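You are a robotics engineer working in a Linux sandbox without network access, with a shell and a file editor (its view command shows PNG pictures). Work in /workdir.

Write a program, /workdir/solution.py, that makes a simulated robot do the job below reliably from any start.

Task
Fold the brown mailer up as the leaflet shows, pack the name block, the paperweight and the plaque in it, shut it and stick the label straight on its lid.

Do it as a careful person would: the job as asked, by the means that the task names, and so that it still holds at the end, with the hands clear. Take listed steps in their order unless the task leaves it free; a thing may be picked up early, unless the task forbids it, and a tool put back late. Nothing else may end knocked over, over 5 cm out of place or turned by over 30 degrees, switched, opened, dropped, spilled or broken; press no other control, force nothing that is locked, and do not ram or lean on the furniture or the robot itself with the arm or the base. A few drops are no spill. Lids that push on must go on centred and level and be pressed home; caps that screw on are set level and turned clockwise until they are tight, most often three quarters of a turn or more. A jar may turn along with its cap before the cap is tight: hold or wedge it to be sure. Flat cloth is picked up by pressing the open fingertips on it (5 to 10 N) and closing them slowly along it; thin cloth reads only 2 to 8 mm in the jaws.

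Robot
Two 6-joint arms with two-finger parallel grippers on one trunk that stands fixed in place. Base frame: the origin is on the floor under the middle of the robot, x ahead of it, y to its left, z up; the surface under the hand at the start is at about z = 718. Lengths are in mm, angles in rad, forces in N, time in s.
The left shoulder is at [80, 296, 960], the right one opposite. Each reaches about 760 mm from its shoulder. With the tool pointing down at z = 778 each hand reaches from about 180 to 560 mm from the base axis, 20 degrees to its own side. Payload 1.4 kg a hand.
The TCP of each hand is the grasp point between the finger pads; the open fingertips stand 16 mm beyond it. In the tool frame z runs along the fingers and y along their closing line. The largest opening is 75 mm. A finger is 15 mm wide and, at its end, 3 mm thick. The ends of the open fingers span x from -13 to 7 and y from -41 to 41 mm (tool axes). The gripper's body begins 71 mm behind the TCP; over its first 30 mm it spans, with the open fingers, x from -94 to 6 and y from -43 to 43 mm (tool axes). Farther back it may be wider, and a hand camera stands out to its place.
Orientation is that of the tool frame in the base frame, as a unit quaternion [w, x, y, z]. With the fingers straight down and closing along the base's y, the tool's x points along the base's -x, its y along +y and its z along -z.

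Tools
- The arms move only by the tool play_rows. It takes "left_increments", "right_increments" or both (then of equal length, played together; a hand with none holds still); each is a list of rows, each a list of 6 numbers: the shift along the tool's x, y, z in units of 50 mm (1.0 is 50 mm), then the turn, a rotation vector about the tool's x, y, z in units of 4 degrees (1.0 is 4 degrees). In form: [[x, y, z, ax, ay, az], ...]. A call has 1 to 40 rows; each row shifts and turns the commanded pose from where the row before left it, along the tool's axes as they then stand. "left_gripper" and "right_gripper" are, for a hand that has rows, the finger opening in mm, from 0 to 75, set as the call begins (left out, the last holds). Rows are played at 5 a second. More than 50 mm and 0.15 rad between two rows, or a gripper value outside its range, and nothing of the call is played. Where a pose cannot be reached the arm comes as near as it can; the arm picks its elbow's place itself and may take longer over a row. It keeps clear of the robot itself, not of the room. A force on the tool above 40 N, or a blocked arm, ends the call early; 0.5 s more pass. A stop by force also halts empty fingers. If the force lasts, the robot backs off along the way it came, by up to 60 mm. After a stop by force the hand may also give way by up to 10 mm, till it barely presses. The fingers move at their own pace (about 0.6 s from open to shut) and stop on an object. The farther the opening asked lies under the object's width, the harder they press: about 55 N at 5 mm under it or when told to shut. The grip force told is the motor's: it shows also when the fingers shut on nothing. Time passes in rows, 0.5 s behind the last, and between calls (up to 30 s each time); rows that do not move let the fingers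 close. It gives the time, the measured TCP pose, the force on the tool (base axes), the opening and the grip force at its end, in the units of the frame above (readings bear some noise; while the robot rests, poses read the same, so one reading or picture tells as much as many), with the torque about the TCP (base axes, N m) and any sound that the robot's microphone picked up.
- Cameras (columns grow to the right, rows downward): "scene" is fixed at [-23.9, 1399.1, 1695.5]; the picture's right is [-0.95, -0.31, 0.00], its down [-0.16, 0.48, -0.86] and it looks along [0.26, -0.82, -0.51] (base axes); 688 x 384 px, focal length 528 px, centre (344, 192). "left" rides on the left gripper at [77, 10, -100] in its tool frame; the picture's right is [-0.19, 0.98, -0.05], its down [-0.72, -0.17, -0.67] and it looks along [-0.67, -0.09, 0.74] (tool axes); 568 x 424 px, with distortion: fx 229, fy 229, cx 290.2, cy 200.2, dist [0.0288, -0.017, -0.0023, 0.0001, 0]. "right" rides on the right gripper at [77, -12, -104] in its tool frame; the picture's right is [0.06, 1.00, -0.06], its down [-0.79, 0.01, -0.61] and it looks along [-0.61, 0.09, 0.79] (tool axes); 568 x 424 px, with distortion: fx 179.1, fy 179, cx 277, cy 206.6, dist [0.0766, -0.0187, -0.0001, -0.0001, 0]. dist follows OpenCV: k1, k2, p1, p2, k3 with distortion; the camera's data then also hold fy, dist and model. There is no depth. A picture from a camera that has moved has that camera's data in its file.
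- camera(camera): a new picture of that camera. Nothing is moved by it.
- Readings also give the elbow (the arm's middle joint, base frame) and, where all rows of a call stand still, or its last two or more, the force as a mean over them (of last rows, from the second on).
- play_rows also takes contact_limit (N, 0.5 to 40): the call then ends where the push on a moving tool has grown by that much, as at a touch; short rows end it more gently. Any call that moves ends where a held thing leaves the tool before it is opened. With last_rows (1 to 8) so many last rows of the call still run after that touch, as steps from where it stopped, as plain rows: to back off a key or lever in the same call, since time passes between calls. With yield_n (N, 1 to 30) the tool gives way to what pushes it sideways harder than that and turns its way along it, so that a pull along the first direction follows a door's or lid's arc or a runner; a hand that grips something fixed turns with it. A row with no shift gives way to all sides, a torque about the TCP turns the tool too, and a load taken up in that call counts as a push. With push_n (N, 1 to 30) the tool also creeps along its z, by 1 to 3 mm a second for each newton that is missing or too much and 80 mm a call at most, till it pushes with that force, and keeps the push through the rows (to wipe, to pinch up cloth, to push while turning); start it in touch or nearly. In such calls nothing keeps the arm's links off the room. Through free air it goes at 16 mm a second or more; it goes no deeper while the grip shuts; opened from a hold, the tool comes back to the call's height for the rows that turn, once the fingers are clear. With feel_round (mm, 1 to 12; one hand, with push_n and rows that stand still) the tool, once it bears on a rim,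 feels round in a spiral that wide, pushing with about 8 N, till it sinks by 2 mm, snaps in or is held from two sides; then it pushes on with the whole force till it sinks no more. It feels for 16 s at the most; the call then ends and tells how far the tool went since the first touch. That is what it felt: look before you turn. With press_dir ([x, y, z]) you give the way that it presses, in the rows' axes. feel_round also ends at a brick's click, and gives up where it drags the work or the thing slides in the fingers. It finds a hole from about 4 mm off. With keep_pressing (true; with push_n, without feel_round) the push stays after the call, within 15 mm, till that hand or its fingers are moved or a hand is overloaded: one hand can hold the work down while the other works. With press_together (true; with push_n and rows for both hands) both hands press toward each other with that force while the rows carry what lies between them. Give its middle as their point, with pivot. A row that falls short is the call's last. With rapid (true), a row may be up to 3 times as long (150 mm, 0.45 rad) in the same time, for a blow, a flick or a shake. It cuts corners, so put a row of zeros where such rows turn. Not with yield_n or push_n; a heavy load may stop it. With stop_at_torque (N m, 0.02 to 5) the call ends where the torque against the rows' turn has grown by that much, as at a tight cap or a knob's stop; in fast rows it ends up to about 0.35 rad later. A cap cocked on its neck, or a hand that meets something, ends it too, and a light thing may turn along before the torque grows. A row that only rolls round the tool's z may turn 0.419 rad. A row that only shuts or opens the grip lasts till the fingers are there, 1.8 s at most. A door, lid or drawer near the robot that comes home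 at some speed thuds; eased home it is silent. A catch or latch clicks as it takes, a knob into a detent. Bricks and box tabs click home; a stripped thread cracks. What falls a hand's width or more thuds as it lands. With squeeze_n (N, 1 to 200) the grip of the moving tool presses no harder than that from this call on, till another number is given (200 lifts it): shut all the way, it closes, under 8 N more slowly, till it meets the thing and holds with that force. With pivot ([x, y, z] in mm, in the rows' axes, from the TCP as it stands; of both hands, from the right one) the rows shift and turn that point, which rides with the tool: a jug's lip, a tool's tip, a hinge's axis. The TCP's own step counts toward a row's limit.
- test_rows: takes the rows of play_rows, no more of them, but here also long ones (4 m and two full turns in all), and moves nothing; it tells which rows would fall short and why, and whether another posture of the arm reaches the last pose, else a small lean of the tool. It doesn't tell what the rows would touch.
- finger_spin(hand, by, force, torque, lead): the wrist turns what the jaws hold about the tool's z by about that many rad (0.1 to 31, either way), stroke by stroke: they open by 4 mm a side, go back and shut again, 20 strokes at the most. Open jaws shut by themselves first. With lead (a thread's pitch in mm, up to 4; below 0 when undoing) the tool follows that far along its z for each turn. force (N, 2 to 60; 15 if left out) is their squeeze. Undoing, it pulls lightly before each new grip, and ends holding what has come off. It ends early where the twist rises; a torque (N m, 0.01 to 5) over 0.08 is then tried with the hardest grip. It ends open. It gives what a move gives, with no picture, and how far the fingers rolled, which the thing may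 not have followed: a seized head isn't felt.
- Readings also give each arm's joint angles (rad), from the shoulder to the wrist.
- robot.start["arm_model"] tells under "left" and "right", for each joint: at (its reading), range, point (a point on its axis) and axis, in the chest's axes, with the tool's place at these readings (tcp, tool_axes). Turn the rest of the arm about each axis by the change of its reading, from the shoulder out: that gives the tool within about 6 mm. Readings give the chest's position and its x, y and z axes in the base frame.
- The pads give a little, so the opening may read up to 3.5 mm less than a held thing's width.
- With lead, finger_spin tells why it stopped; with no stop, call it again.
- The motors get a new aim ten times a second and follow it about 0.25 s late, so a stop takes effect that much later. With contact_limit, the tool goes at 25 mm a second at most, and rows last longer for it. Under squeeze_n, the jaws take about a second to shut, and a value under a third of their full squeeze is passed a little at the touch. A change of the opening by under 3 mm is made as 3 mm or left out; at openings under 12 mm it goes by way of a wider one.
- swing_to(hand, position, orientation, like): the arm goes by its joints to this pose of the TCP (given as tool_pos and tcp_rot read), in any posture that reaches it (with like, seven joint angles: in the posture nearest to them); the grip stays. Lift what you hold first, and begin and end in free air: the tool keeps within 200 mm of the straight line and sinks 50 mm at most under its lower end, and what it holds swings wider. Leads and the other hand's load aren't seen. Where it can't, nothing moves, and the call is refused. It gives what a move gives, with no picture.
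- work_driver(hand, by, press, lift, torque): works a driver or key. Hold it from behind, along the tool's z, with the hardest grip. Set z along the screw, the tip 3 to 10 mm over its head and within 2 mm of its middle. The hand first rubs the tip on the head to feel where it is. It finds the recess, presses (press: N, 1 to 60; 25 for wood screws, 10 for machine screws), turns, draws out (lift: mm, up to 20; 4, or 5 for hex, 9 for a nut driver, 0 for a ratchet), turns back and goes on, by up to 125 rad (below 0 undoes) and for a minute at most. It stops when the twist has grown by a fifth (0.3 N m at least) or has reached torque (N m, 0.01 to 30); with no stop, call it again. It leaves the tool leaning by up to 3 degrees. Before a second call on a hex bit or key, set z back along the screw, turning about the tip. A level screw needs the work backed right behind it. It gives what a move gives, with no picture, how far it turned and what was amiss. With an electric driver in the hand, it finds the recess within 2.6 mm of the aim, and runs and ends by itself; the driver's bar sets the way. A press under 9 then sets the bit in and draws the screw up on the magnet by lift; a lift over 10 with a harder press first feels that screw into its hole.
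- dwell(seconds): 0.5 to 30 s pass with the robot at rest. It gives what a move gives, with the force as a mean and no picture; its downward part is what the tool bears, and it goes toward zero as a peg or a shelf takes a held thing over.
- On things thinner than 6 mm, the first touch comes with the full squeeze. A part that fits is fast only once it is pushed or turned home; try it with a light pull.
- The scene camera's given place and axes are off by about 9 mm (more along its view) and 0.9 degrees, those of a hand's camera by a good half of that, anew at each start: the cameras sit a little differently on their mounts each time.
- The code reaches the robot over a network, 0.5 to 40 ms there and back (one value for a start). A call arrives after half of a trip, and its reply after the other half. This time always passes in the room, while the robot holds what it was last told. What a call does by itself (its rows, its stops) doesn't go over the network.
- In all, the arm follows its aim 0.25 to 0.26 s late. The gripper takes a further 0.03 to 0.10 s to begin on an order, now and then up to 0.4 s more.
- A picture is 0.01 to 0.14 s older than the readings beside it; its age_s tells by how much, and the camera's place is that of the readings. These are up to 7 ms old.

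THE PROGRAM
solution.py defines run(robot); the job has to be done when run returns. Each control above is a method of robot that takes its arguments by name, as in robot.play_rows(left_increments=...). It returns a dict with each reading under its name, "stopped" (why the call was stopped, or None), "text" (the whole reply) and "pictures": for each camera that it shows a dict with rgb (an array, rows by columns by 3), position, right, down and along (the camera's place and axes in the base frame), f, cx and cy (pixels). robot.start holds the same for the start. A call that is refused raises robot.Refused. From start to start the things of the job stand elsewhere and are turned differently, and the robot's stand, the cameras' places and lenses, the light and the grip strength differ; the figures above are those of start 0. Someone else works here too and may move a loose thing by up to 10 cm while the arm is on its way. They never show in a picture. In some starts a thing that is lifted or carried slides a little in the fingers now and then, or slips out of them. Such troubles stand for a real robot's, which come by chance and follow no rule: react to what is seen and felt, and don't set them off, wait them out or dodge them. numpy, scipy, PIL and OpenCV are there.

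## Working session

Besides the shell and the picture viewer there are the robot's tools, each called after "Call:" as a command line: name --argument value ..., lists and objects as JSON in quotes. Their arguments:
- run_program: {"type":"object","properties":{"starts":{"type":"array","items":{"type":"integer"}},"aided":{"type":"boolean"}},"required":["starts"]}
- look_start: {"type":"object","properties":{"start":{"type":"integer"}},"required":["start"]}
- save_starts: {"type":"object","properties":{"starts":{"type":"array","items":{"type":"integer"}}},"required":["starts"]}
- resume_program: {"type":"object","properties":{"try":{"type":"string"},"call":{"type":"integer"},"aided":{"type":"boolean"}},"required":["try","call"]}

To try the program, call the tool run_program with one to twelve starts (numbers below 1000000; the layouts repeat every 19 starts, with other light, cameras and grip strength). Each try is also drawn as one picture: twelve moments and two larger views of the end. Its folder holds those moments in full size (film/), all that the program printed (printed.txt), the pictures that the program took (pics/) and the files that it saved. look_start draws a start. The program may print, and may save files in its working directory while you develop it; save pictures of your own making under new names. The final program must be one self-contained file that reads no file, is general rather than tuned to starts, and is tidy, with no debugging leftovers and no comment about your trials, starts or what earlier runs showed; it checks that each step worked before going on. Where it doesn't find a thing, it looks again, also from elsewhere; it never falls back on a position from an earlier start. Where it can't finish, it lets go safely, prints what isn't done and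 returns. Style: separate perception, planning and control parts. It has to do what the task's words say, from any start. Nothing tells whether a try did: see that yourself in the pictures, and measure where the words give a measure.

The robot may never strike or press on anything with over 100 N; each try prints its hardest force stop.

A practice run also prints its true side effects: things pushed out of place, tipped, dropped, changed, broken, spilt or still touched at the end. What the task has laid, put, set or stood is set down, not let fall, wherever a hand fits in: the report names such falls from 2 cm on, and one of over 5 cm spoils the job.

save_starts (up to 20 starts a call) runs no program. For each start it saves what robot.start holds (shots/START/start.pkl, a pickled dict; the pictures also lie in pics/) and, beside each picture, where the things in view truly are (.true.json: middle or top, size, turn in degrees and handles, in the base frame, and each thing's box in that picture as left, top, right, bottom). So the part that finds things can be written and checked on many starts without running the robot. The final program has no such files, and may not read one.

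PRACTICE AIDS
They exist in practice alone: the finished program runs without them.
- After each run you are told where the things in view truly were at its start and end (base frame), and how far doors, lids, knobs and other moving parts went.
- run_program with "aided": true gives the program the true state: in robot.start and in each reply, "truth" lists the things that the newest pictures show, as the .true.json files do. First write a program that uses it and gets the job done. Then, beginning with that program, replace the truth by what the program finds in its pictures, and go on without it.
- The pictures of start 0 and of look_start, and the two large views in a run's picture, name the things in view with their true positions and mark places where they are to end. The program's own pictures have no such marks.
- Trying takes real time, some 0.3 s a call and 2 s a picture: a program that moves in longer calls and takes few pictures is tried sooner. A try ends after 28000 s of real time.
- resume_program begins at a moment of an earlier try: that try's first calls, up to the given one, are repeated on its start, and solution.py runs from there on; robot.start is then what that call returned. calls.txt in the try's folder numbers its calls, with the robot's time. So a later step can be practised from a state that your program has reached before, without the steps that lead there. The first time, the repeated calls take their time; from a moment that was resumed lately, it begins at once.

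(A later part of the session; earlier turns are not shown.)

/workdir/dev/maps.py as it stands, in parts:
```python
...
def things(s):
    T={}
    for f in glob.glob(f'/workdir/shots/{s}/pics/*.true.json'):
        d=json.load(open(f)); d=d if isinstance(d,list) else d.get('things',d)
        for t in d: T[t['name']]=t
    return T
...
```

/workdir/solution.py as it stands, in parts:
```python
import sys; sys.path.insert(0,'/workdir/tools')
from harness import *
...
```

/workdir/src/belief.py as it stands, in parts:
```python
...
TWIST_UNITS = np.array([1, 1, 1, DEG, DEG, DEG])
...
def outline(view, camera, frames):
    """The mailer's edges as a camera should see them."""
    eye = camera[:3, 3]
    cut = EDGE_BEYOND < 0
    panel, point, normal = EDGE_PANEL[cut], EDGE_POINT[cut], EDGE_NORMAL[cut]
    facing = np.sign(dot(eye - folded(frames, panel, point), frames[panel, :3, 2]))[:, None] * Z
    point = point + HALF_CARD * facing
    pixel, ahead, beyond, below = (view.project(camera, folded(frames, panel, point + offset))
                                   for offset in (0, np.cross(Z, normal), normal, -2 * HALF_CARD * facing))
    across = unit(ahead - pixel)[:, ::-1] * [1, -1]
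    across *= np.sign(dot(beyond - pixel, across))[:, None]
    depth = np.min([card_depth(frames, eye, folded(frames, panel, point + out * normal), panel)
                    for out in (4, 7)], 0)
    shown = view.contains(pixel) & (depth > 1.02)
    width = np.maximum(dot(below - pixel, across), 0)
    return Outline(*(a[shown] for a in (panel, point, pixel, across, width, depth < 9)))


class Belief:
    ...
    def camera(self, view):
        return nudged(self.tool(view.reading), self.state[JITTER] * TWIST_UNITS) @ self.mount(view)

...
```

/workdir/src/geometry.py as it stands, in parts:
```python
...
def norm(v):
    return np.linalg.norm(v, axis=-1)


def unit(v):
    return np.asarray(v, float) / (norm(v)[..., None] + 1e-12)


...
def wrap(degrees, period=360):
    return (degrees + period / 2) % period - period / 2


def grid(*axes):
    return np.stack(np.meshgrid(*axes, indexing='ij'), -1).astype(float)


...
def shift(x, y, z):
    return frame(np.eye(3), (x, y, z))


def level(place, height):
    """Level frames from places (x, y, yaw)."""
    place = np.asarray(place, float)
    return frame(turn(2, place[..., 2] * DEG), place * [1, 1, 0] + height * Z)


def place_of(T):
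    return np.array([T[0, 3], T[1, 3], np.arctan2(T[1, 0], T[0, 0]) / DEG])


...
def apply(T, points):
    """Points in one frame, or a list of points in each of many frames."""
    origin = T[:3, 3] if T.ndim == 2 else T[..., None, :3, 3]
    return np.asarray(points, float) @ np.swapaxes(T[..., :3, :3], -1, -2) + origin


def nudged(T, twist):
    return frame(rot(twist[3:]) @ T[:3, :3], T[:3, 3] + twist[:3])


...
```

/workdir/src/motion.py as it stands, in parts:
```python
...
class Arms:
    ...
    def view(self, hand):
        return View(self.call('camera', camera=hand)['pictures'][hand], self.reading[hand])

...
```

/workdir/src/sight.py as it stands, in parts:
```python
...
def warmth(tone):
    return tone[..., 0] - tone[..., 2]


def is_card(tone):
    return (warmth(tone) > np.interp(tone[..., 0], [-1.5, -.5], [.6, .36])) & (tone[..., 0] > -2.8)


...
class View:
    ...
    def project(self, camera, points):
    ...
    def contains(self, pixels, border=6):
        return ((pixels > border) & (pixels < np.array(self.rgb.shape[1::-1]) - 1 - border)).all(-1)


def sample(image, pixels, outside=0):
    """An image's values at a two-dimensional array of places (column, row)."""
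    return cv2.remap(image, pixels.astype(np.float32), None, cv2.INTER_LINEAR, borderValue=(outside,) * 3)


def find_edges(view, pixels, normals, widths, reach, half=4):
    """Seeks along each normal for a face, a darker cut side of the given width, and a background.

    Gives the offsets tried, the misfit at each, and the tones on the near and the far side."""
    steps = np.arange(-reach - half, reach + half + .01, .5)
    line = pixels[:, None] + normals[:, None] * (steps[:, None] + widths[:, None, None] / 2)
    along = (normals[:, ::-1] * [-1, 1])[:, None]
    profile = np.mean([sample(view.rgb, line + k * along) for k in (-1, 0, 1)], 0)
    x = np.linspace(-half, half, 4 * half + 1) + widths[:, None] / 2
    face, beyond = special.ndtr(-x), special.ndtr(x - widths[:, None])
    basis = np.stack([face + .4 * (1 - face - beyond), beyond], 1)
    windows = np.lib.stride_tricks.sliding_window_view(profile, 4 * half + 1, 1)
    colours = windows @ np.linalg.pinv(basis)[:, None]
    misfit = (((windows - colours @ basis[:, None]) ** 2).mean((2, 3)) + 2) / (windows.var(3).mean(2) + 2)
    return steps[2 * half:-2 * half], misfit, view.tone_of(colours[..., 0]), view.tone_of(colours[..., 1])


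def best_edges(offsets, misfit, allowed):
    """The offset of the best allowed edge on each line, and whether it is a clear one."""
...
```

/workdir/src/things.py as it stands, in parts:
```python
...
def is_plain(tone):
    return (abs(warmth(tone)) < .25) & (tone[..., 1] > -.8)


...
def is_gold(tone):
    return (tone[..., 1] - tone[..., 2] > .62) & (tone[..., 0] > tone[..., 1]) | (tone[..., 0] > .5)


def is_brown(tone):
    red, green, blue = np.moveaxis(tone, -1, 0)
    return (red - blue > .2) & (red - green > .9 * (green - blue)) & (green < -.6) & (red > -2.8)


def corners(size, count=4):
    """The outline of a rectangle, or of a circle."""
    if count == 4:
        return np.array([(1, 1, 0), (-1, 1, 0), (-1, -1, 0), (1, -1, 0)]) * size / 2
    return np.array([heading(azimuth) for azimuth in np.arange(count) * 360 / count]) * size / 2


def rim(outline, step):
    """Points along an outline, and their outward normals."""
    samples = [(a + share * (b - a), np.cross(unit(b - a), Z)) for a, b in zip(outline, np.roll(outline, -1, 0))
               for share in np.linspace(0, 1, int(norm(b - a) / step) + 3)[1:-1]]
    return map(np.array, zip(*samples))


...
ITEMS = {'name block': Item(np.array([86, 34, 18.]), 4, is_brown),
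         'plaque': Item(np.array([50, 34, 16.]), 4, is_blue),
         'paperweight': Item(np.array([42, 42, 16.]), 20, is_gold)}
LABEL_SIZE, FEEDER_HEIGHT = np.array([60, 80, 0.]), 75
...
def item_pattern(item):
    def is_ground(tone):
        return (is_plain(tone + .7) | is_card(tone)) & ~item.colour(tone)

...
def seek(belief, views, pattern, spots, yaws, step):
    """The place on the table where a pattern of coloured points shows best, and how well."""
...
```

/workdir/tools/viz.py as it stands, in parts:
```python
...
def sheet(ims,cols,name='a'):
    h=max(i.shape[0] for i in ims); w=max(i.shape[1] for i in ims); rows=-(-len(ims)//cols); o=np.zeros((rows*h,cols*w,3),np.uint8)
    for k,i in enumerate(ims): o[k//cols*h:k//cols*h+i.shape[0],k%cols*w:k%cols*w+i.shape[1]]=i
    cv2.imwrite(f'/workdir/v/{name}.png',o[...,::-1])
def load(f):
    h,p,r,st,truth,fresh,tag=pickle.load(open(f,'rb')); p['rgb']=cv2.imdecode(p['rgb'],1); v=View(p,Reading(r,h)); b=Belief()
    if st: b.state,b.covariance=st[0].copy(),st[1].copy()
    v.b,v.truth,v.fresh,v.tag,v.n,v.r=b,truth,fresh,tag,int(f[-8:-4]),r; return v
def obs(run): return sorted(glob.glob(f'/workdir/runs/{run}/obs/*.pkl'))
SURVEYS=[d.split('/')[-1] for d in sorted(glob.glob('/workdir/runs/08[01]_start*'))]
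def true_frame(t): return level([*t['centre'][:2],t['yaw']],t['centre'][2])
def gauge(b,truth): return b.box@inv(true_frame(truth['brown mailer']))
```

View /workdir/v/a.png

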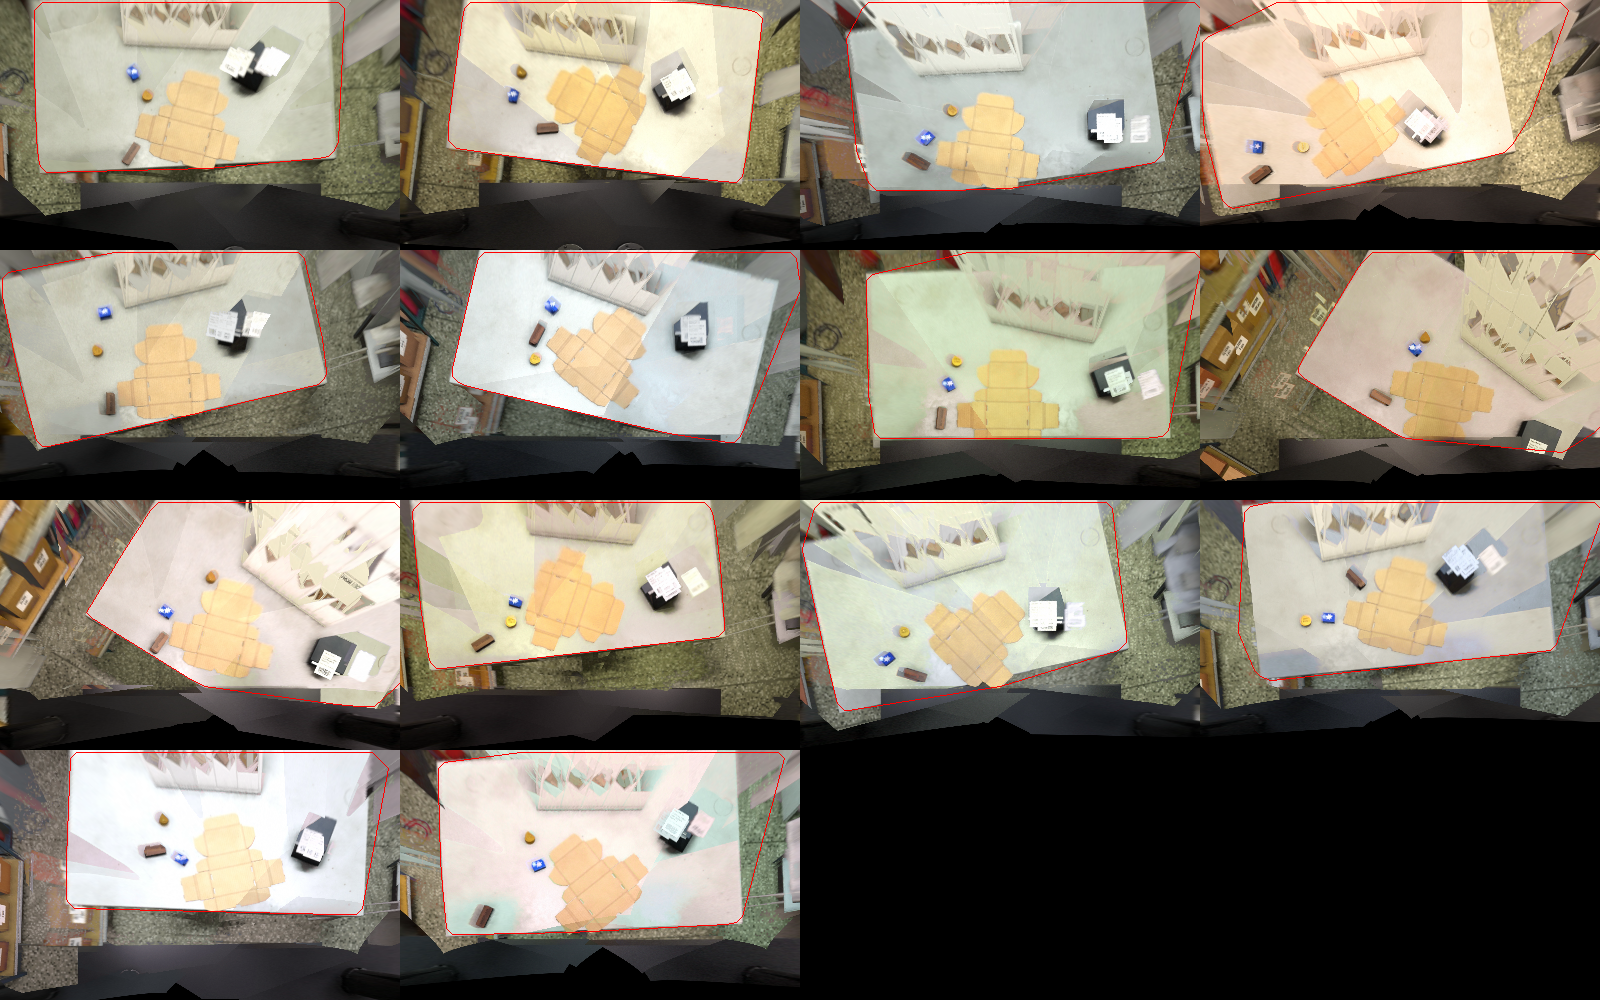

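```bash
cd /workdir && cat >> src/things.py <<'E'


def fit_rim(view, camera, T, points, normals, suits, spread, reaches=(10, 5, 3)):
    """Moves a frame till a rim in it lies on edges whose two tones suit. Gives it and the share that does."""
    twist, spread = np.zeros(6), spread * TWIST_UNITS
    for reach in reaches:
        pixels, ahead, beyond = (view.project(camera, apply(nudged(T, twist * spread), points + offset))
                                 for offset in (0, np.cross(Z, normals), normals))
        across = square_to(ahead - pixels, beyond - pixels)
        offsets, misfit, near, far = find_edges(view, pixels, across, np.zeros(len(points)), reach, 3)
        offset, found = best_edges(offsets, misfit, suits(near, far) & view.contains(pixels)[:, None])

        def errors(trial):
            moved = view.project(camera, apply(nudged(T, trial * spread), points))
            return (dot(moved - pixels, across) - offset)[found]

        twist = optimize.least_squares(lambda trial: np.r_[np.tanh(errors(trial) * 2 / reach) * reach, trial],
                                       twist).x
    return nudged(T, twist * spread), (abs(errors(twist)) < 1.3).sum() / len(points)


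def measure_item(belief, view, item, place, height):
    """An item's place from its silhouette in a near picture, and the share of that which was found."""
    def suits(near, far):
        stands_out = item.colour(near) | (near[..., 1] < far[..., 1] - .5)
        return stands_out & ~item.colour(far) & (far[..., 1] > -2.2) & (norm(near - far) > .5)

    camera, (points, normals) = belief.camera(view), rim(corners(item.size, item.corner_count), 5)
    fits = []
    for swing in (0, -25, 25):
        T = level(place + swing * Z, height)
        averted = dot(apply(inv(T), camera[:3, 3]) - points, normals) < 0
        fits.append(fit_rim(view, camera, T, points + np.outer(averted, item.size * Z), normals, suits,
                            (10, 10, 2, .1, .1, 20)))
    T, share = max(fits, key=lambda fit: fit[1])
    return place_of(T), share


def measure_label(belief, view, T, spread):
    """The label's frame from its edges, and the share of them that was found."""
    def suits(near, far):
        return (abs(warmth(near)) < .3) & (near[..., 2] > far[..., 2] + .3)

    return fit_rim(view, belief.camera(view), T, *rim(corners(LABEL_SIZE), 4), suits, spread, (16, 8, 4, 3))
E
python3 - <<'E'
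import re
s=open('/workdir/src/sight.py').read()
s=s.replace('''def find_edges(''','''def square_to(along, outward):
    """Unit vectors in a picture, at right angles to the first ones and on the side of the second."""
    across = unit(along)[:, ::-1] * [1, -1]
    return across * np.sign(dot(outward, across))[:, None]


def find_edges(''')
open('/workdir/src/sight.py','w').write(s)
s=open('/workdir/src/belief.py').read()
s=s.replace('''    across = unit(ahead - pixel)[:, ::-1] * [1, -1]
    across *= np.sign(dot(beyond - pixel, across))[:, None]
''','''    across = square_to(ahead - pixel, beyond - pixel)
''')
open('/workdir/src/belief.py','w').write(s)
E
cat > /tmp/a.py <<'E'
import sys; sys.path.insert(0,'/workdir/tools')
from viz import *
from things import *
ims=[]
for run in SURVEYS:
    V=[load(f) for f in obs(run)[18:22]]; o=run[4:]; t0=time.time()
    for v in V:
        b=v.b; n=v.tag; tr=v.truth; Gm=gauge(b,tr); c=b.camera(v)
        if n not in tr: continue
        T0=Gm@true_frame(tr[n]); p0=place_of(T0)
        if n=='label':
            T,s=measure_label(b,v,level(p0+[8,-8,6],b.table+75),(10,10,4,1,1,10)); s0=0; P=apply(T,next(rim(corners(LABEL_SIZE),4))); e=np.r_[place_of(T)-p0,T[2,3]-b.table]
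        else:
            it=ITEMS[n]; st=np.arange(-120,121,8); pl,s0=seek(b,[v],item_pattern(it),p0[:2]+3+grid(st,st),np.arange(0,180,15),8)
            pl,s=measure_item(b,v,it,pl,b.table); P=apply(level(pl,b.table+it.size[2]),next(rim(corners(it.size,it.corner_count),4))); e=pl-p0; e[2]=wrap(e[2],180)*(it.corner_count==4)
        o+=f' {n[:3]}{e.round(0).astype(int).tolist()} {s0:.1f} {s:.2f}'
        px=v.project(c,P); m=px.mean(0); g=grid(np.linspace(-65,65,196),np.linspace(-65,65,196)).swapaxes(0,1)+m; im=sample(v.rgb,g).astype(np.uint8)
        for p in np.round((px-m+65)*1.5).astype(int): im[p[1]:p[1]+1,p[0]:p[0]+1]=(255,0,0)
        ims.append(im[::-1,::-1])
    print(o,round(time.time()-t0,1))
sheet(ims,8)
E
python3 /tmp/a.py
```

```text
start38 lab[1, 4, 1, 78] 0.0 1.00 nam[-4, 0, 1] 0.7 0.64 pap[-1, -1, 0] 0.7 0.80 pla[1, 2, 1] 0.6 0.69 0.4
start41 lab[1, 1, 0, 75] 0.0 0.95 nam[2, -1, -1] 0.8 0.96 pap[3, 0, 0] 0.6 0.88 pla[1, -1, 2] 0.9 0.86 0.4
start39 lab[-3, 0, 0, 78] 0.0 0.95 nam[-2, 4, 1] 0.8 0.64 pap[2, -4, 0] 1.0 0.90 pla[-2, 0, 1] 0.9 0.58 0.4
start40 lab[2, 2, 1, 75] 0.0 0.95 nam[-3, -1, 0] 1.0 1.00 pap[-2, -1, 0] 0.5 0.68 pla[-6, -2, 1] 1.0 1.00 0.4
start42 lab[5, 0, 1, 74] 0.0 0.73 nam[-1, 0, 0] 0.8 0.66 pap[3, -3, 0] 0.6 0.72 pla[4, 3, 89] 0.7 0.50 0.6
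start43 lab[-3, 1, -1, 77] 0.0 0.96 nam[-1, -2, 0] 0.7 0.92 pap[3, -2, 0] 0.7 0.70 pla[8, -5, -1] 0.9 1.00 0.4
start44 lab[-1, 0, 0, 77] 0.0 0.95 nam[-1, -1, -1] 0.8 0.74 pap[1, -2, 0] 0.6 0.80 pla[0, -1, -4] 0.7 0.69 0.4
start47 lab[4, 1, 0, 76] 0.0 0.95 nam[-1, 3, 1] 0.7 0.72 pap[4, -1, 0] 0.8 0.95 pla[3, -3, 0] 0.8 0.97 0.4
start48 lab[-1, 1, 0, 75] 0.0 0.95 nam[-3, 1, 0] 0.8 0.76 pap[1, -5, 0] 0.7 0.95 pla[-1, -1, 1] 0.9 0.92 0.5
start50 lab[2, 4, 0, 77] 0.0 0.95 nam[2, 0, 0] 1.0 0.90 pap[1, 0, 0] 0.3 0.62 pla[-1, -2, 0] 1.0 0.78 0.4
start51 lab[1, 3, 0, 75] 0.0 0.95 nam[-22, -4, 1] 0.8 0.76 pap[-2, -2, 0] 0.6 0.75 pla[0, -3, 1] 1.0 1.00 0.4
start52 lab[-1, 2, 0, 76] 0.0 0.96 nam[2, -4, -1] 0.9 1.00 pap[4, -2, 0] 0.5 0.70 pla[0, -3, 0] 0.9 0.78 0.3
start54 lab[12, 0, 0, 78] 0.0 0.78 nam[115, 115, 70] 0.0 0.00 pap[7, -6, 0] 0.7 0.88 pla[4, -4, 0] 0.7 0.86 0.3
start56 lab[10, 0, 0, 74] 0.0 0.70 nam[-3, 1, 1] 1.0 0.86 pap[-1, 1, 0] 0.7 0.88 pla[-1, 0, 0] 1.0 1.00 0.4
```

View /workdir/v/a.png

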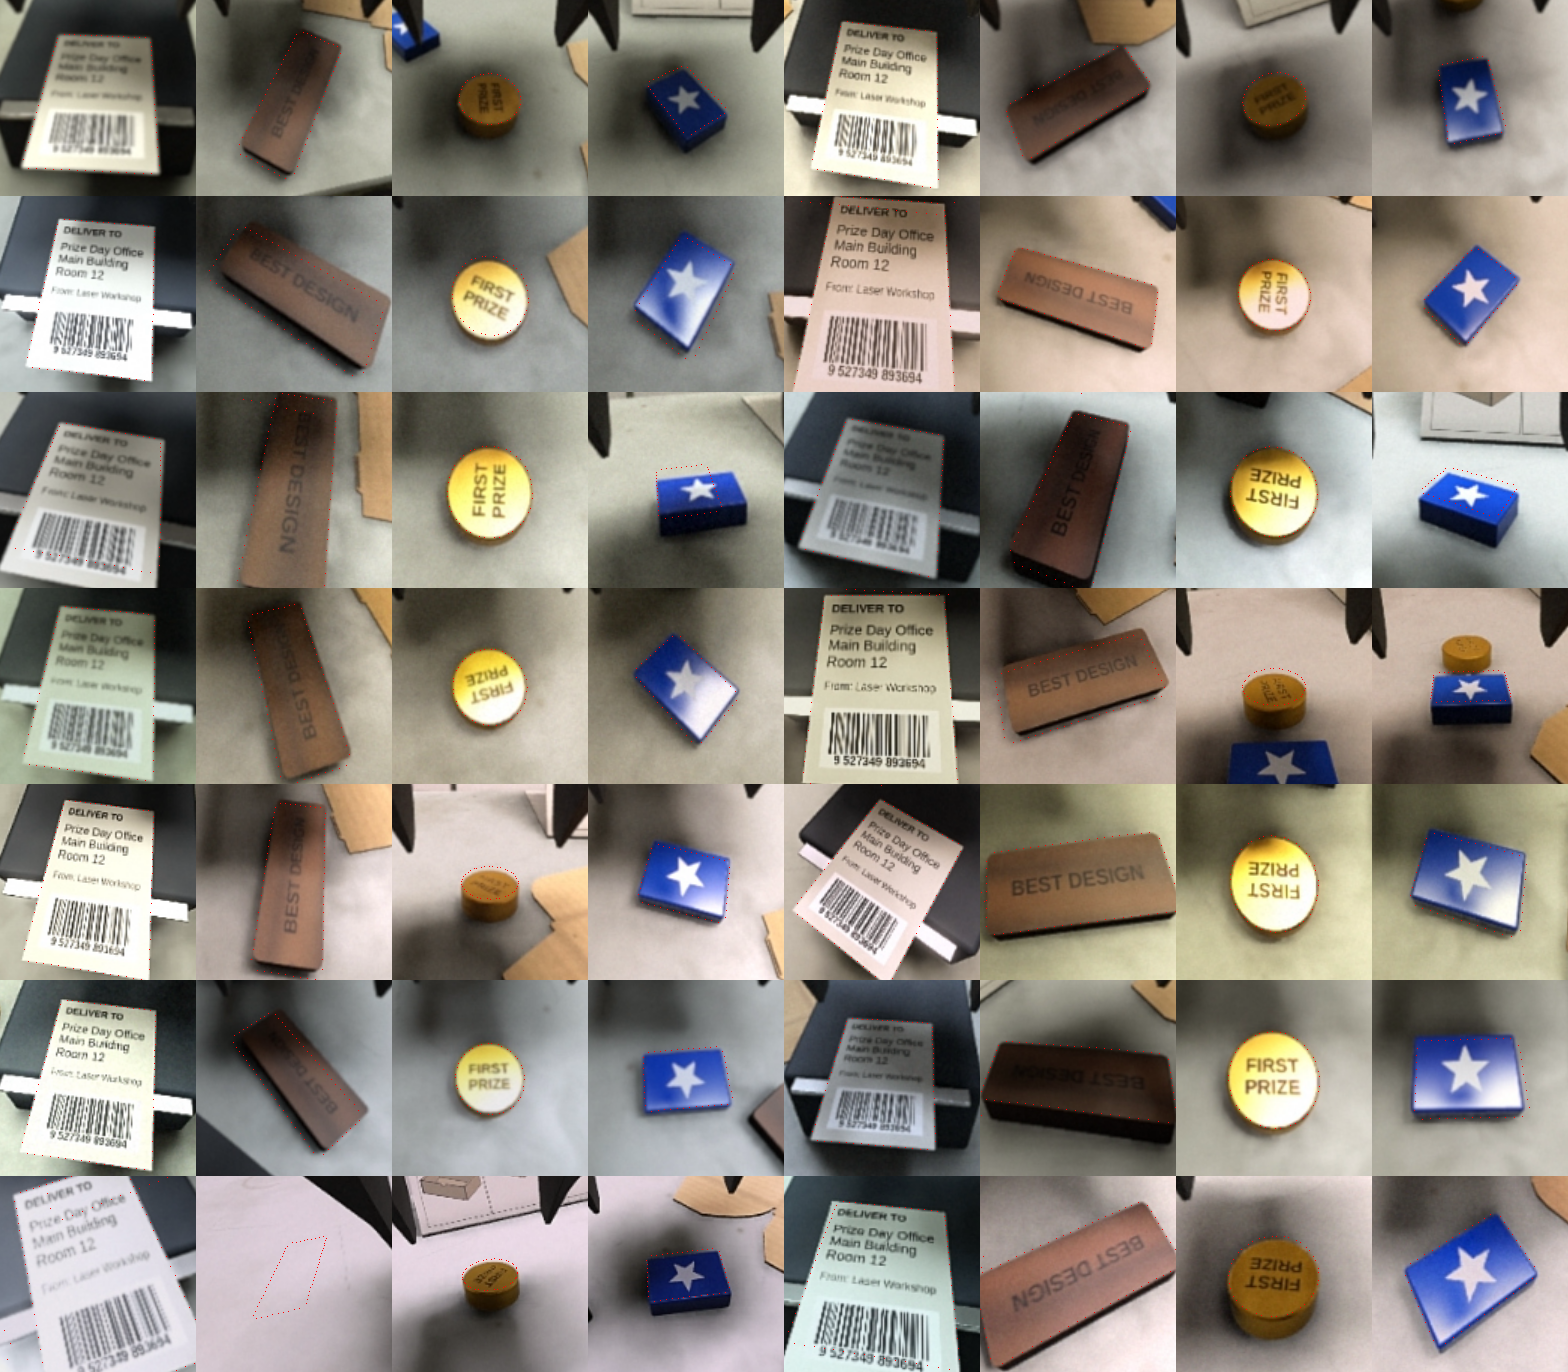

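```bash
cd /workdir && python3 - <<'E'
s=open('/workdir/src/things.py').read()
s=s.replace("for swing in (0, -25, 25):","for swing in range(0, 180, 30):")
s=s.replace('''    return fit_rim(view, belief.camera(view), T, *rim(corners(LABEL_SIZE), 4), suits, spread, (16, 8, 4, 3))
''','''    return max((fit_rim(view, belief.camera(view), T @ shift(x, y, 0), *rim(corners(LABEL_SIZE), 4), suits, spread)
                for x, y in product((0, -8, 8), (0, -8, 8, -16, 16))), key=lambda fit: fit[1])
''')
s=s.replace("return (is_plain(tone + .7) | is_card(tone)) & ~item.colour(tone)","return (is_plain(tone + 1.3) | is_card(tone)) & ~item.colour(tone)")
s=s.replace("(green < -.6) & (red > -2.8)","(green < -.6) & (red > -3.1)")
open('/workdir/src/things.py','w').write(s)
E
python3 /tmp/a.py; cat > /tmp/b.py <<'E'
import sys; sys.path.insert(0,'/workdir/tools')
from viz import *
from things import *
v=load(obs('081_start54')[19]); b=v.b; T=gauge(b,v.truth)@true_frame(v.truth['name block'])
print(sample(v.tone,v.project(b.camera(v),apply(T,grid([-30,0,30,60],[-30,0,30],[9])[:,:,0]))).round(2).tolist())
print(v.tone[380:420:10,200:400:50].reshape(-1,3).round(1).tolist())
E
python3 /tmp/b.py | sed 's/\(\.[0-9][0-9]\)[0-9]*/\1/g'
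```

```text
start38 lab[1, 4, 1, 78] 0.0 1.00 nam[-4, 0, 1] 1.0 0.64 pap[-1, -1, 0] 1.0 0.80 pla[-8, 7, 1] 1.0 0.75 1.1
start41 lab[1, 1, 0, 75] 0.0 0.95 nam[2, -1, -1] 1.0 0.96 pap[3, 0, 0] 1.0 0.85 pla[1, -1, 2] 1.0 0.86 1.3
start39 lab[-3, 0, 0, 78] 0.0 0.95 nam[-2, 1, 1] 1.0 0.56 pap[2, -4, 0] 1.0 0.90 pla[1, -1, 2] 0.9 0.61 1.1
start40 lab[2, 2, 1, 75] 0.0 0.95 nam[-3, -1, 0] 1.0 1.00 pap[-2, -1, 0] 0.5 0.68 pla[-6, -2, 1] 1.0 0.97 1.1
start42 lab[-3, 1, 0, 76] 0.0 1.00 nam[-2, 0, 0] 1.0 0.64 pap[3, -3, 0] 0.6 0.80 pla[6, -4, 0] 0.8 0.86 1.2
start43 lab[-3, 1, -1, 77] 0.0 0.96 nam[-1, -3, 0] 1.0 0.92 pap[3, -2, 0] 0.9 0.68 pla[8, -5, -1] 0.9 1.00 1.1
start44 lab[-1, 0, 0, 77] 0.0 0.95 nam[-1, 0, -1] 1.0 0.76 pap[1, -2, 0] 0.6 0.78 pla[0, -1, -4] 0.8 0.67 1.3
start47 lab[4, 1, 0, 76] 0.0 0.95 nam[-1, 3, 1] 0.8 0.74 pap[4, -1, 0] 0.9 0.95 pla[3, -3, 0] 0.9 1.00 1.1
start48 lab[-1, 1, 0, 75] 0.0 0.95 nam[-3, 1, 0] 1.0 0.76 pap[1, -5, 0] 0.9 0.95 pla[-1, -1, 1] 1.0 0.92 1.1
start50 lab[2, 4, 0, 77] 0.0 0.95 nam[2, 0, 0] 1.0 0.90 pap[1, 0, 0] 0.4 0.68 pla[-1, -2, 0] 1.0 0.78 1.2
start51 lab[1, 3, 0, 75] 0.0 0.95 nam[-22, -4, 1] 1.0 0.76 pap[-2, -2, 0] 0.6 0.75 pla[0, -3, 1] 1.0 1.00 1.2
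start52 lab[-1, 2, 0, 76] 0.0 0.96 nam[2, -4, -1] 1.0 1.00 pap[4, -2, 0] 0.5 0.70 pla[0, -1, 0] 1.0 0.86 1.1
start54 lab[12, 0, 0, 78] 0.0 0.78 nam[115, 115, 70] 0.0 0.00 pap[7, -6, 0] 0.8 0.88 pla[4, -4, 0] 1.0 0.86 0.8
start56 lab[4, 5, 0, 76] 0.0 1.00 nam[-3, 1, 1] 1.0 0.86 pap[-1, 1, 0] 1.0 0.90 pla[-1, 0, 0] 1.0 1.00 1.2
[[[-0.63, -0.56, -0.62], [-1.75, -2.0, -2.30], [-1.86, -1.75, -1.98]], [[-0.81, -0.72, -0.77], [-2.23, -2.46, -2.75], [-1.87, -1.77, -1.99]], [[-0.50, -0.43, -0.47], [-1.88, -2.01, -2.25], [-1.00, -0.91, -1.01]], [[-0.36, -0.31, -0.33], [-0.31, -0.27, -0.31], [-0.5, -0.41, -0.49]]]
[[-1.20, -1.29, -1.70], [-3.09, -3.0, -3.09], [-2.90, -2.79, -2.90], [-3.29, -3.29, -3.40], [-0.69, -0.80, -0.89], [-1.29, -1.20, -1.29], [-4.0, -3.79, -4.0], [-3.70, -3.5, -3.79], [-0.69, -0.80, -1.0], [-1.10, -1.0, -1.10], [-3.5, -3.5, -3.59], [-3.40, -3.40, -3.5], [-0.20, -0.20, -0.20], [-0.20, -0.20, -0.20], [-3.40, -3.40, -3.5], [-3.40, -3.29, -3.5]]
```

```bash
cd /workdir && python3 - <<'E'
s=open('/workdir/src/things.py').read()
a=s.index('def measure_item'); b=s.index('def measure_label')
s=s[:a]+'''def measure_item(belief, view, item, place, height):
    """An item's place from its edges in a near picture, and the share of them that was found."""
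    def suits(near, far):
        return (item.colour(near) | (near[..., 1] < far[..., 1] - .3)) & (norm(near - far) > .45)

    camera, (points, normals) = belief.camera(view), rim(corners(item.size, item.corner_count), 5)
    fits = []
    for swing in range(0, 180, 30):
        T = level(place + swing * Z, height)
        facing = dot(unit(apply(inv(T), camera[:3, 3]) - points), normals) > .25
        fits.append(fit_rim(view, camera, T, np.vstack([points + item.size * Z, points[facing]]),
                            np.vstack([normals, normals[facing]]), suits, (10, 10, 2, .1, .1, 20)))
    T, share = max(fits, key=lambda fit: fit[1])
    return place_of(T), share


'''+s[b:]
s=s.replace("(red - green > .9 * (green - blue)) & (green < -.6)","(red - green > .7 * (green - blue)) & (green < -.7)")
open('/workdir/src/things.py','w').write(s)
E
sed -i 's/np.linspace(-65,65,196)/np.linspace(-97.5,97.5,196)/g; s/(px-m+65)\*1.5/(px-m+97.5)/; s/im\[p\[1\]:p\[1\]+1,p\[0\]:p\[0\]+1\]=(255,0,0)/im[p[1]:p[1]+1,p[0]:p[0]+1]=(0,255,0) if n!="label" else (255,0,0)/' /tmp/a.py; python3 /tmp/a.py; cp /tmp/a.py tools/t_close.py
```

```text
start38 lab[1, 4, 1, 78] 0.0 1.00 nam[-6, 1, 0] 1.0 0.62 pap[0, -1, 0] 1.0 0.89 pla[1, 2, 0] 1.0 0.98 1.3
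start41 lab[1, 1, 0, 75] 0.0 0.95 nam[-2, -1, 0] 1.0 0.64 pap[3, 0, 0] 1.0 0.96 pla[3, -1, 2] 1.0 0.94 1.5
start39 lab[-3, 0, 0, 78] 0.0 0.95 nam[2, -1, 0] 1.0 0.88 pap[2, -4, 0] 1.0 1.00 pla[3, -2, 2] 0.9 0.81 1.4
start40 lab[2, 2, 1, 75] 0.0 0.95 nam[-10, -2, 0] 1.0 0.82 pap[-2, -1, 0] 0.5 0.42 pla[-9, -3, 1] 1.0 0.81 1.2
start42 lab[-3, 1, 0, 76] 0.0 1.00 nam[2, 0, 0] 1.0 0.78 pap[2, -4, 0] 0.6 0.65 pla[7, -4, -1] 0.8 1.00 1.2
start43 lab[-3, 1, -1, 77] 0.0 0.96 nam[-7, 0, 0] 1.0 0.82 pap[2, -2, 0] 0.9 0.65 pla[7, -5, -1] 0.9 0.96 1.2
start44 lab[-1, 0, 0, 77] 0.0 0.95 nam[-1, -1, -1] 1.0 0.70 pap[-1, 0, 0] 0.6 0.72 pla[1, -2, 1] 0.8 0.75 1.3
start47 lab[4, 1, 0, 76] 0.0 0.95 nam[-2, 7, 1] 1.0 0.74 pap[4, -1, 0] 0.9 0.94 pla[3, -3, 0] 0.9 0.98 1.0
start48 lab[-1, 1, 0, 75] 0.0 0.95 nam[-3, 2, 0] 1.0 0.60 pap[1, -5, 0] 0.9 0.93 pla[2, -3, -1] 1.0 0.83 1.3
start50 lab[2, 4, 0, 77] 0.0 0.95 nam[-2, 0, 0] 1.0 0.98 pap[-2, 0, 0] 0.4 0.65 pla[4, -3, 0] 1.0 0.75 1.3
start51 lab[1, 3, 0, 75] 0.0 0.95 nam[-16, -7, 0] 1.0 1.00 pap[-1, -2, 0] 0.6 0.70 pla[-6, -3, 1] 1.0 0.89 1.2
start52 lab[-1, 2, 0, 76] 0.0 0.96 nam[2, -4, -1] 1.0 1.00 pap[3, -2, 0] 0.5 0.60 pla[4, -3, -1] 1.0 0.78 1.3
start54 lab[12, 0, 0, 78] 0.0 0.78 nam[2, -3, 0] 0.8 0.82 pap[7, -6, 0] 0.8 0.85 pla[4, -4, 0] 1.0 0.98 1.1
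start56 lab[4, 5, 0, 76] 0.0 1.00 nam[-6, -1, 1] 1.0 0.90 pap[-1, 1, 0] 1.0 0.94 pla[-3, -1, 0] 1.0 1.00 1.3
```

View /workdir/v/a.png

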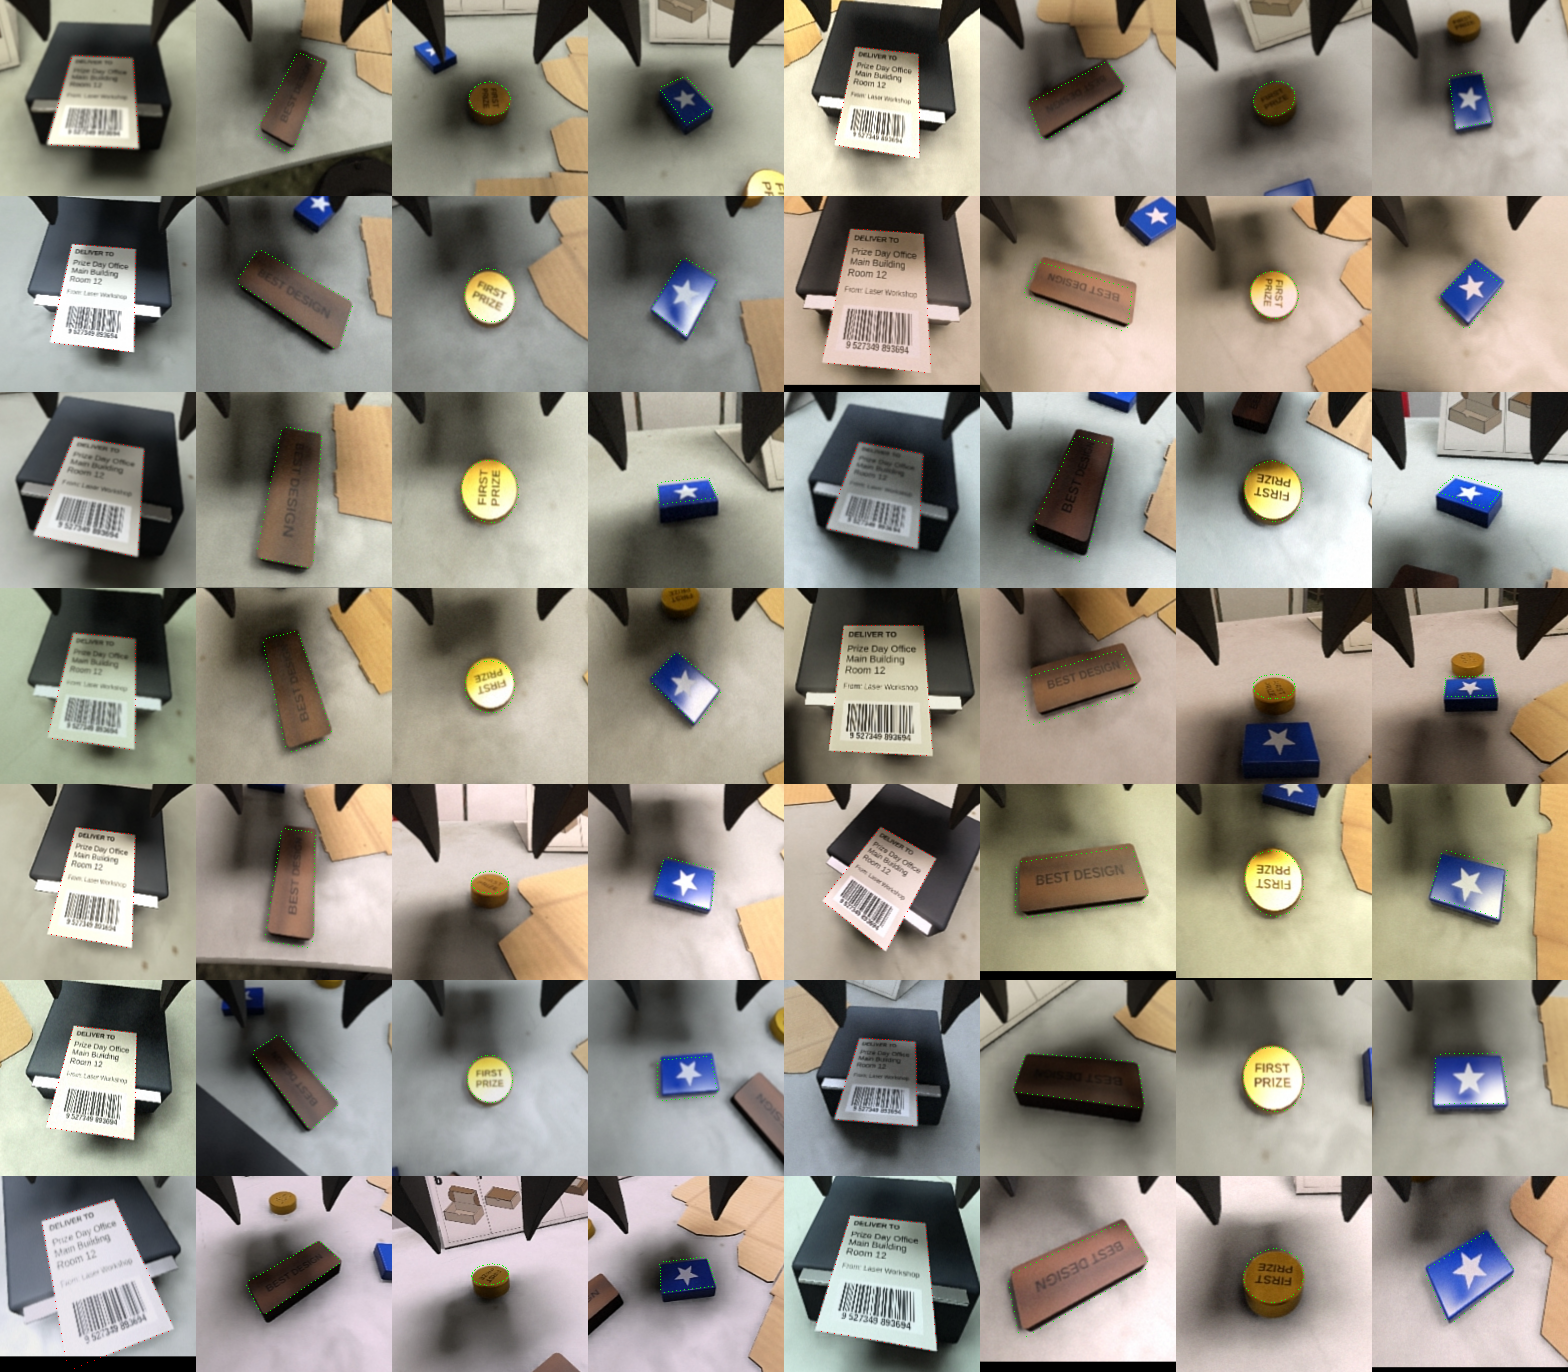

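```bash
cd /workdir && python3 - <<'E'
s=open('/workdir/src/things.py').read()
a=s.index('def measure_item'); b=s.index('def measure_label')
s=s[:a]+'''def measure_item(belief, view, item, place, height):
    """An item's place from its silhouette in a near picture, and the share of that which was found."""
    def suits(near, far):
        coloured = item.colour(near) & ~item.colour(far) & (far[..., 1] > np.minimum(near[..., 1] - .2, -1.2))
        return (coloured | (near[..., 1] < far[..., 1] - .3)) & (norm(near - far) > .45)

    camera, (points, normals) = belief.camera(view), rim(corners(item.size, item.corner_count), 5)
    fits = []
    for swing in range(0, 180, 30):
        T = level(place + swing * Z, height)
        averted = dot(apply(inv(T), camera[:3, 3]) - points, normals) < 0
        fits.append(fit_rim(view, camera, T, points + np.outer(averted, item.size * Z), normals, suits,
                            (10, 10, 2, .1, .1, 20)))
    T, share = max(fits, key=lambda fit: fit[1])
    return place_of(T), share


'''+s[b:]
open('/workdir/src/things.py','w').write(s)
E
python3 tools/t_close.py
```

```text
start38 lab[1, 4, 1, 78] 0.0 1.00 nam[-4, 0, 1] 1.0 0.72 pap[-7, 3, 0] 1.0 0.72 pla[-8, 7, 1] 1.0 0.75 1.3
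start41 lab[1, 1, 0, 75] 0.0 0.95 nam[2, -1, -1] 1.0 0.94 pap[2, 0, 0] 1.0 0.78 pla[1, -1, 2] 1.0 0.89 1.2
start39 lab[-3, 0, 0, 78] 0.0 0.95 nam[-2, 4, 1] 1.0 0.70 pap[1, -3, 0] 1.0 0.88 pla[-2, 0, 0] 0.9 0.69 1.2
start40 lab[2, 2, 1, 75] 0.0 0.95 nam[-3, -1, 0] 1.0 1.00 pap[-2, -1, 0] 0.5 0.42 pla[-6, -2, 1] 1.0 0.97 1.2
start42 lab[-3, 1, 0, 76] 0.0 1.00 nam[-2, 0, 0] 1.0 0.64 pap[3, -3, 0] 0.6 0.57 pla[6, -4, 0] 0.8 0.97 1.2
start43 lab[-3, 1, -1, 77] 0.0 0.96 nam[0, -2, 0] 1.0 0.94 pap[0, 2, 0] 0.9 0.68 pla[8, -5, -1] 0.9 1.00 1.2
start44 lab[-1, 0, 0, 77] 0.0 0.95 nam[-1, -1, -1] 1.0 0.62 pap[1, -2, 0] 0.6 0.80 pla[0, 0, -4] 0.8 0.64 1.2
start47 lab[4, 1, 0, 76] 0.0 0.95 nam[-1, 3, 1] 1.0 0.66 pap[4, -1, 0] 0.9 1.00 pla[3, -3, 0] 0.9 1.00 1.0
start48 lab[-1, 1, 0, 75] 0.0 0.95 nam[-2, 1, 0] 1.0 0.62 pap[1, -5, 0] 0.9 1.00 pla[-1, -1, 0] 1.0 0.92 1.1
start50 lab[2, 4, 0, 77] 0.0 0.95 nam[2, 0, 0] 1.0 0.92 pap[-2, 3, 0] 0.4 0.40 pla[-1, -2, 0] 1.0 0.75 1.2
start51 lab[1, 3, 0, 75] 0.0 0.95 nam[-22, -4, 1] 1.0 0.74 pap[-2, -2, 0] 0.6 0.72 pla[0, -3, 1] 1.0 0.97 1.2
start52 lab[-1, 2, 0, 76] 0.0 0.96 nam[2, -4, -1] 1.0 1.00 pap[4, -2, 0] 0.5 0.55 pla[0, -1, 0] 1.0 0.78 1.2
start54 lab[12, 0, 0, 78] 0.0 0.78 nam[2, -3, 0] 0.8 0.94 pap[7, -6, 0] 0.8 0.90 pla[4, -4, 0] 1.0 0.94 1.1
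start56 lab[4, 5, 0, 76] 0.0 1.00 nam[-3, 1, 1] 1.0 0.86 pap[0, 1, 0] 1.0 0.72 pla[-1, 0, 0] 1.0 1.00 1.3
```

```bash
cd /workdir && python3 - <<'E'
s=open('/workdir/src/things.py').read()
a=s.index("        averted = dot("); b=s.index('def measure_label')
s=s[:a]+'''        silhouette = points + np.outer(dot(apply(inv(T), camera[:3, 3]) - points, normals) < 0, item.size * Z)
        T, share = fit_rim(view, camera, T, silhouette, normals, suits, (10, 10, 2, .1, .1, 20))
        probes = view.project(camera, apply(T, [points + item.size * Z - 3 * normals, silhouette + 4 * normals]))
        fits.append((place_of(T), (share + item.colour(sample(view.tone, probes)).mean(1) @ [1, -1]) / 2))
    return max(fits, key=lambda fit: fit[1])


'''+s[b:]
open('/workdir/src/things.py','w').write(s)
E
python3 tools/t_close.py
```

```text
start38 lab[1, 4, 1, 78] 0.0 1.00 nam[-4, 0, 1] 1.0 0.84 pap[-7, 3, 0] 1.0 0.76 pla[1, 2, 1] 1.0 0.86 1.3
start41 lab[1, 1, 0, 75] 0.0 0.95 nam[2, -1, -1] 1.0 0.96 pap[2, 0, 0] 1.0 0.89 pla[1, -1, 2] 1.0 0.89 1.3
start39 lab[-3, 0, 0, 78] 0.0 0.95 nam[-2, 4, 1] 1.0 0.70 pap[1, -3, 0] 1.0 0.94 pla[-2, 0, 0] 0.9 0.74 1.2
start40 lab[2, 2, 1, 75] 0.0 0.95 nam[-3, -1, 0] 1.0 0.99 pap[-2, -1, 0] 0.5 0.41 pla[-6, -2, 1] 1.0 0.99 1.1
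start42 lab[-3, 1, 0, 76] 0.0 1.00 nam[-2, 0, 0] 1.0 0.80 pap[3, -3, 0] 0.6 0.52 pla[6, -4, 0] 0.8 0.99 1.2
start43 lab[-3, 1, -1, 77] 0.0 0.96 nam[0, -2, 0] 1.0 0.97 pap[0, 2, 0] 0.9 0.64 pla[8, -5, -1] 0.9 1.00 1.2
start44 lab[-1, 0, 0, 77] 0.0 0.95 nam[-1, -1, -1] 1.0 0.79 pap[1, -2, 0] 0.6 0.64 pla[-1, 1, -3] 0.8 0.67 1.3
start47 lab[4, 1, 0, 76] 0.0 0.95 nam[-1, 3, 1] 1.0 0.73 pap[4, -1, 0] 0.9 1.00 pla[3, -3, 0] 0.9 1.00 1.1
start48 lab[-1, 1, 0, 75] 0.0 0.95 nam[-2, 1, 0] 1.0 0.80 pap[1, -5, 0] 0.9 0.95 pla[-3, -1, 0] 1.0 0.92 1.1
start50 lab[2, 4, 0, 77] 0.0 0.95 nam[2, 0, 0] 1.0 0.94 pap[-2, 3, 0] 0.4 0.35 pla[-1, -2, 0] 1.0 0.83 1.2
start51 lab[1, 3, 0, 75] 0.0 0.95 nam[-22, -4, 1] 1.0 0.77 pap[-2, -2, 0] 0.6 0.60 pla[0, -3, 1] 1.0 0.99 1.2
start52 lab[-1, 2, 0, 76] 0.0 0.96 nam[2, -4, -1] 1.0 1.00 pap[4, -2, 0] 0.5 0.48 pla[0, -1, 0] 1.0 0.76 1.2
start54 lab[12, 0, 0, 78] 0.0 0.78 nam[3, -3, 0] 0.8 0.82 pap[7, -6, 0] 0.8 0.95 pla[4, -4, 0] 1.0 0.97 1.1
start56 lab[4, 5, 0, 76] 0.0 1.00 nam[-3, 1, 1] 1.0 0.93 pap[0, 1, 0] 1.0 0.86 pla[-1, 0, 0] 1.0 0.92 1.3
```

```bash
cd /workdir && sed -i 's/(far\[..., 1\] > np.minimum(near\[..., 1\] - .2, -1.2))/(far[..., 1] > -2.3)/; s/| (tone\[..., 0\] > .5)/| (tone[..., 0] > .3)/' src/things.py && python3 tools/t_close.py | cut -c 1-140
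```

```text
start38 lab[1, 4, 1, 78] 0.0 1.00 nam[-4, 0, 1] 1.0 0.84 pap[-1, -1, 0] 1.0 0.90 pla[1, 2, 1] 1.0 0.86 1.2
start41 lab[1, 1, 0, 75] 0.0 0.95 nam[2, -1, -1] 1.0 0.96 pap[3, 0, 0] 1.0 0.93 pla[1, -1, 2] 1.0 0.89 1.2
start39 lab[-3, 0, 0, 78] 0.0 0.95 nam[-2, 1, 1] 1.0 0.59 pap[2, -5, 0] 1.0 0.95 pla[-2, 0, 0] 0.9 0.74 1.1
start40 lab[2, 2, 1, 75] 0.0 0.95 nam[-3, -1, 0] 1.0 0.99 pap[1, 0, 0] 0.6 0.76 pla[-6, -2, 1] 1.0 0.99 1.0
start42 lab[-3, 1, 0, 76] 0.0 1.00 nam[-2, 0, 0] 1.0 0.80 pap[4, -3, 0] 0.6 0.68 pla[6, -4, 0] 0.8 0.99 1.1
start43 lab[-3, 1, -1, 77] 0.0 0.96 nam[0, -2, 0] 1.0 0.97 pap[3, -2, 0] 0.9 0.71 pla[8, -5, -1] 0.9 1.00 1.1
start44 lab[-1, 0, 0, 77] 0.0 0.95 nam[-1, -1, -1] 1.0 0.78 pap[4, -2, 0] 1.0 0.99 pla[-1, 1, -3] 0.8 0.67 1.2
start47 lab[4, 1, 0, 76] 0.0 0.95 nam[-1, 3, 1] 1.0 0.82 pap[4, -1, 0] 0.9 1.00 pla[3, -3, 0] 0.9 1.00 1.0
start48 lab[-1, 1, 0, 75] 0.0 0.95 nam[-2, 1, 0] 1.0 0.81 pap[1, -5, 0] 0.9 0.95 pla[-3, -1, 0] 1.0 0.92 1.1
start50 lab[2, 4, 0, 77] 0.0 0.95 nam[2, 0, 0] 1.0 0.94 pap[1, 0, 0] 0.4 0.50 pla[-1, -2, 0] 1.0 0.83 1.2
start51 lab[1, 3, 0, 75] 0.0 0.95 nam[-22, -4, 1] 1.0 0.77 pap[0, -2, 0] 0.9 0.99 pla[0, -3, 1] 1.0 1.00 1.1
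start52 lab[-1, 2, 0, 76] 0.0 0.96 nam[2, -4, -1] 1.0 1.00 pap[5, -1, 0] 1.0 0.91 pla[0, -3, 0] 1.0 0.74 1.3
start54 lab[12, 0, 0, 78] 0.0 0.78 nam[3, -3, 0] 0.8 0.82 pap[7, -6, 0] 0.8 0.95 pla[4, -4, 0] 1.0 0.93 1.1
start56 lab[4, 5, 0, 76] 0.0 1.00 nam[-3, 1, 1] 1.0 0.93 pap[-1, 1, 0] 1.0 0.95 pla[-1, 0, 0] 1.0 0.92 1.3
```

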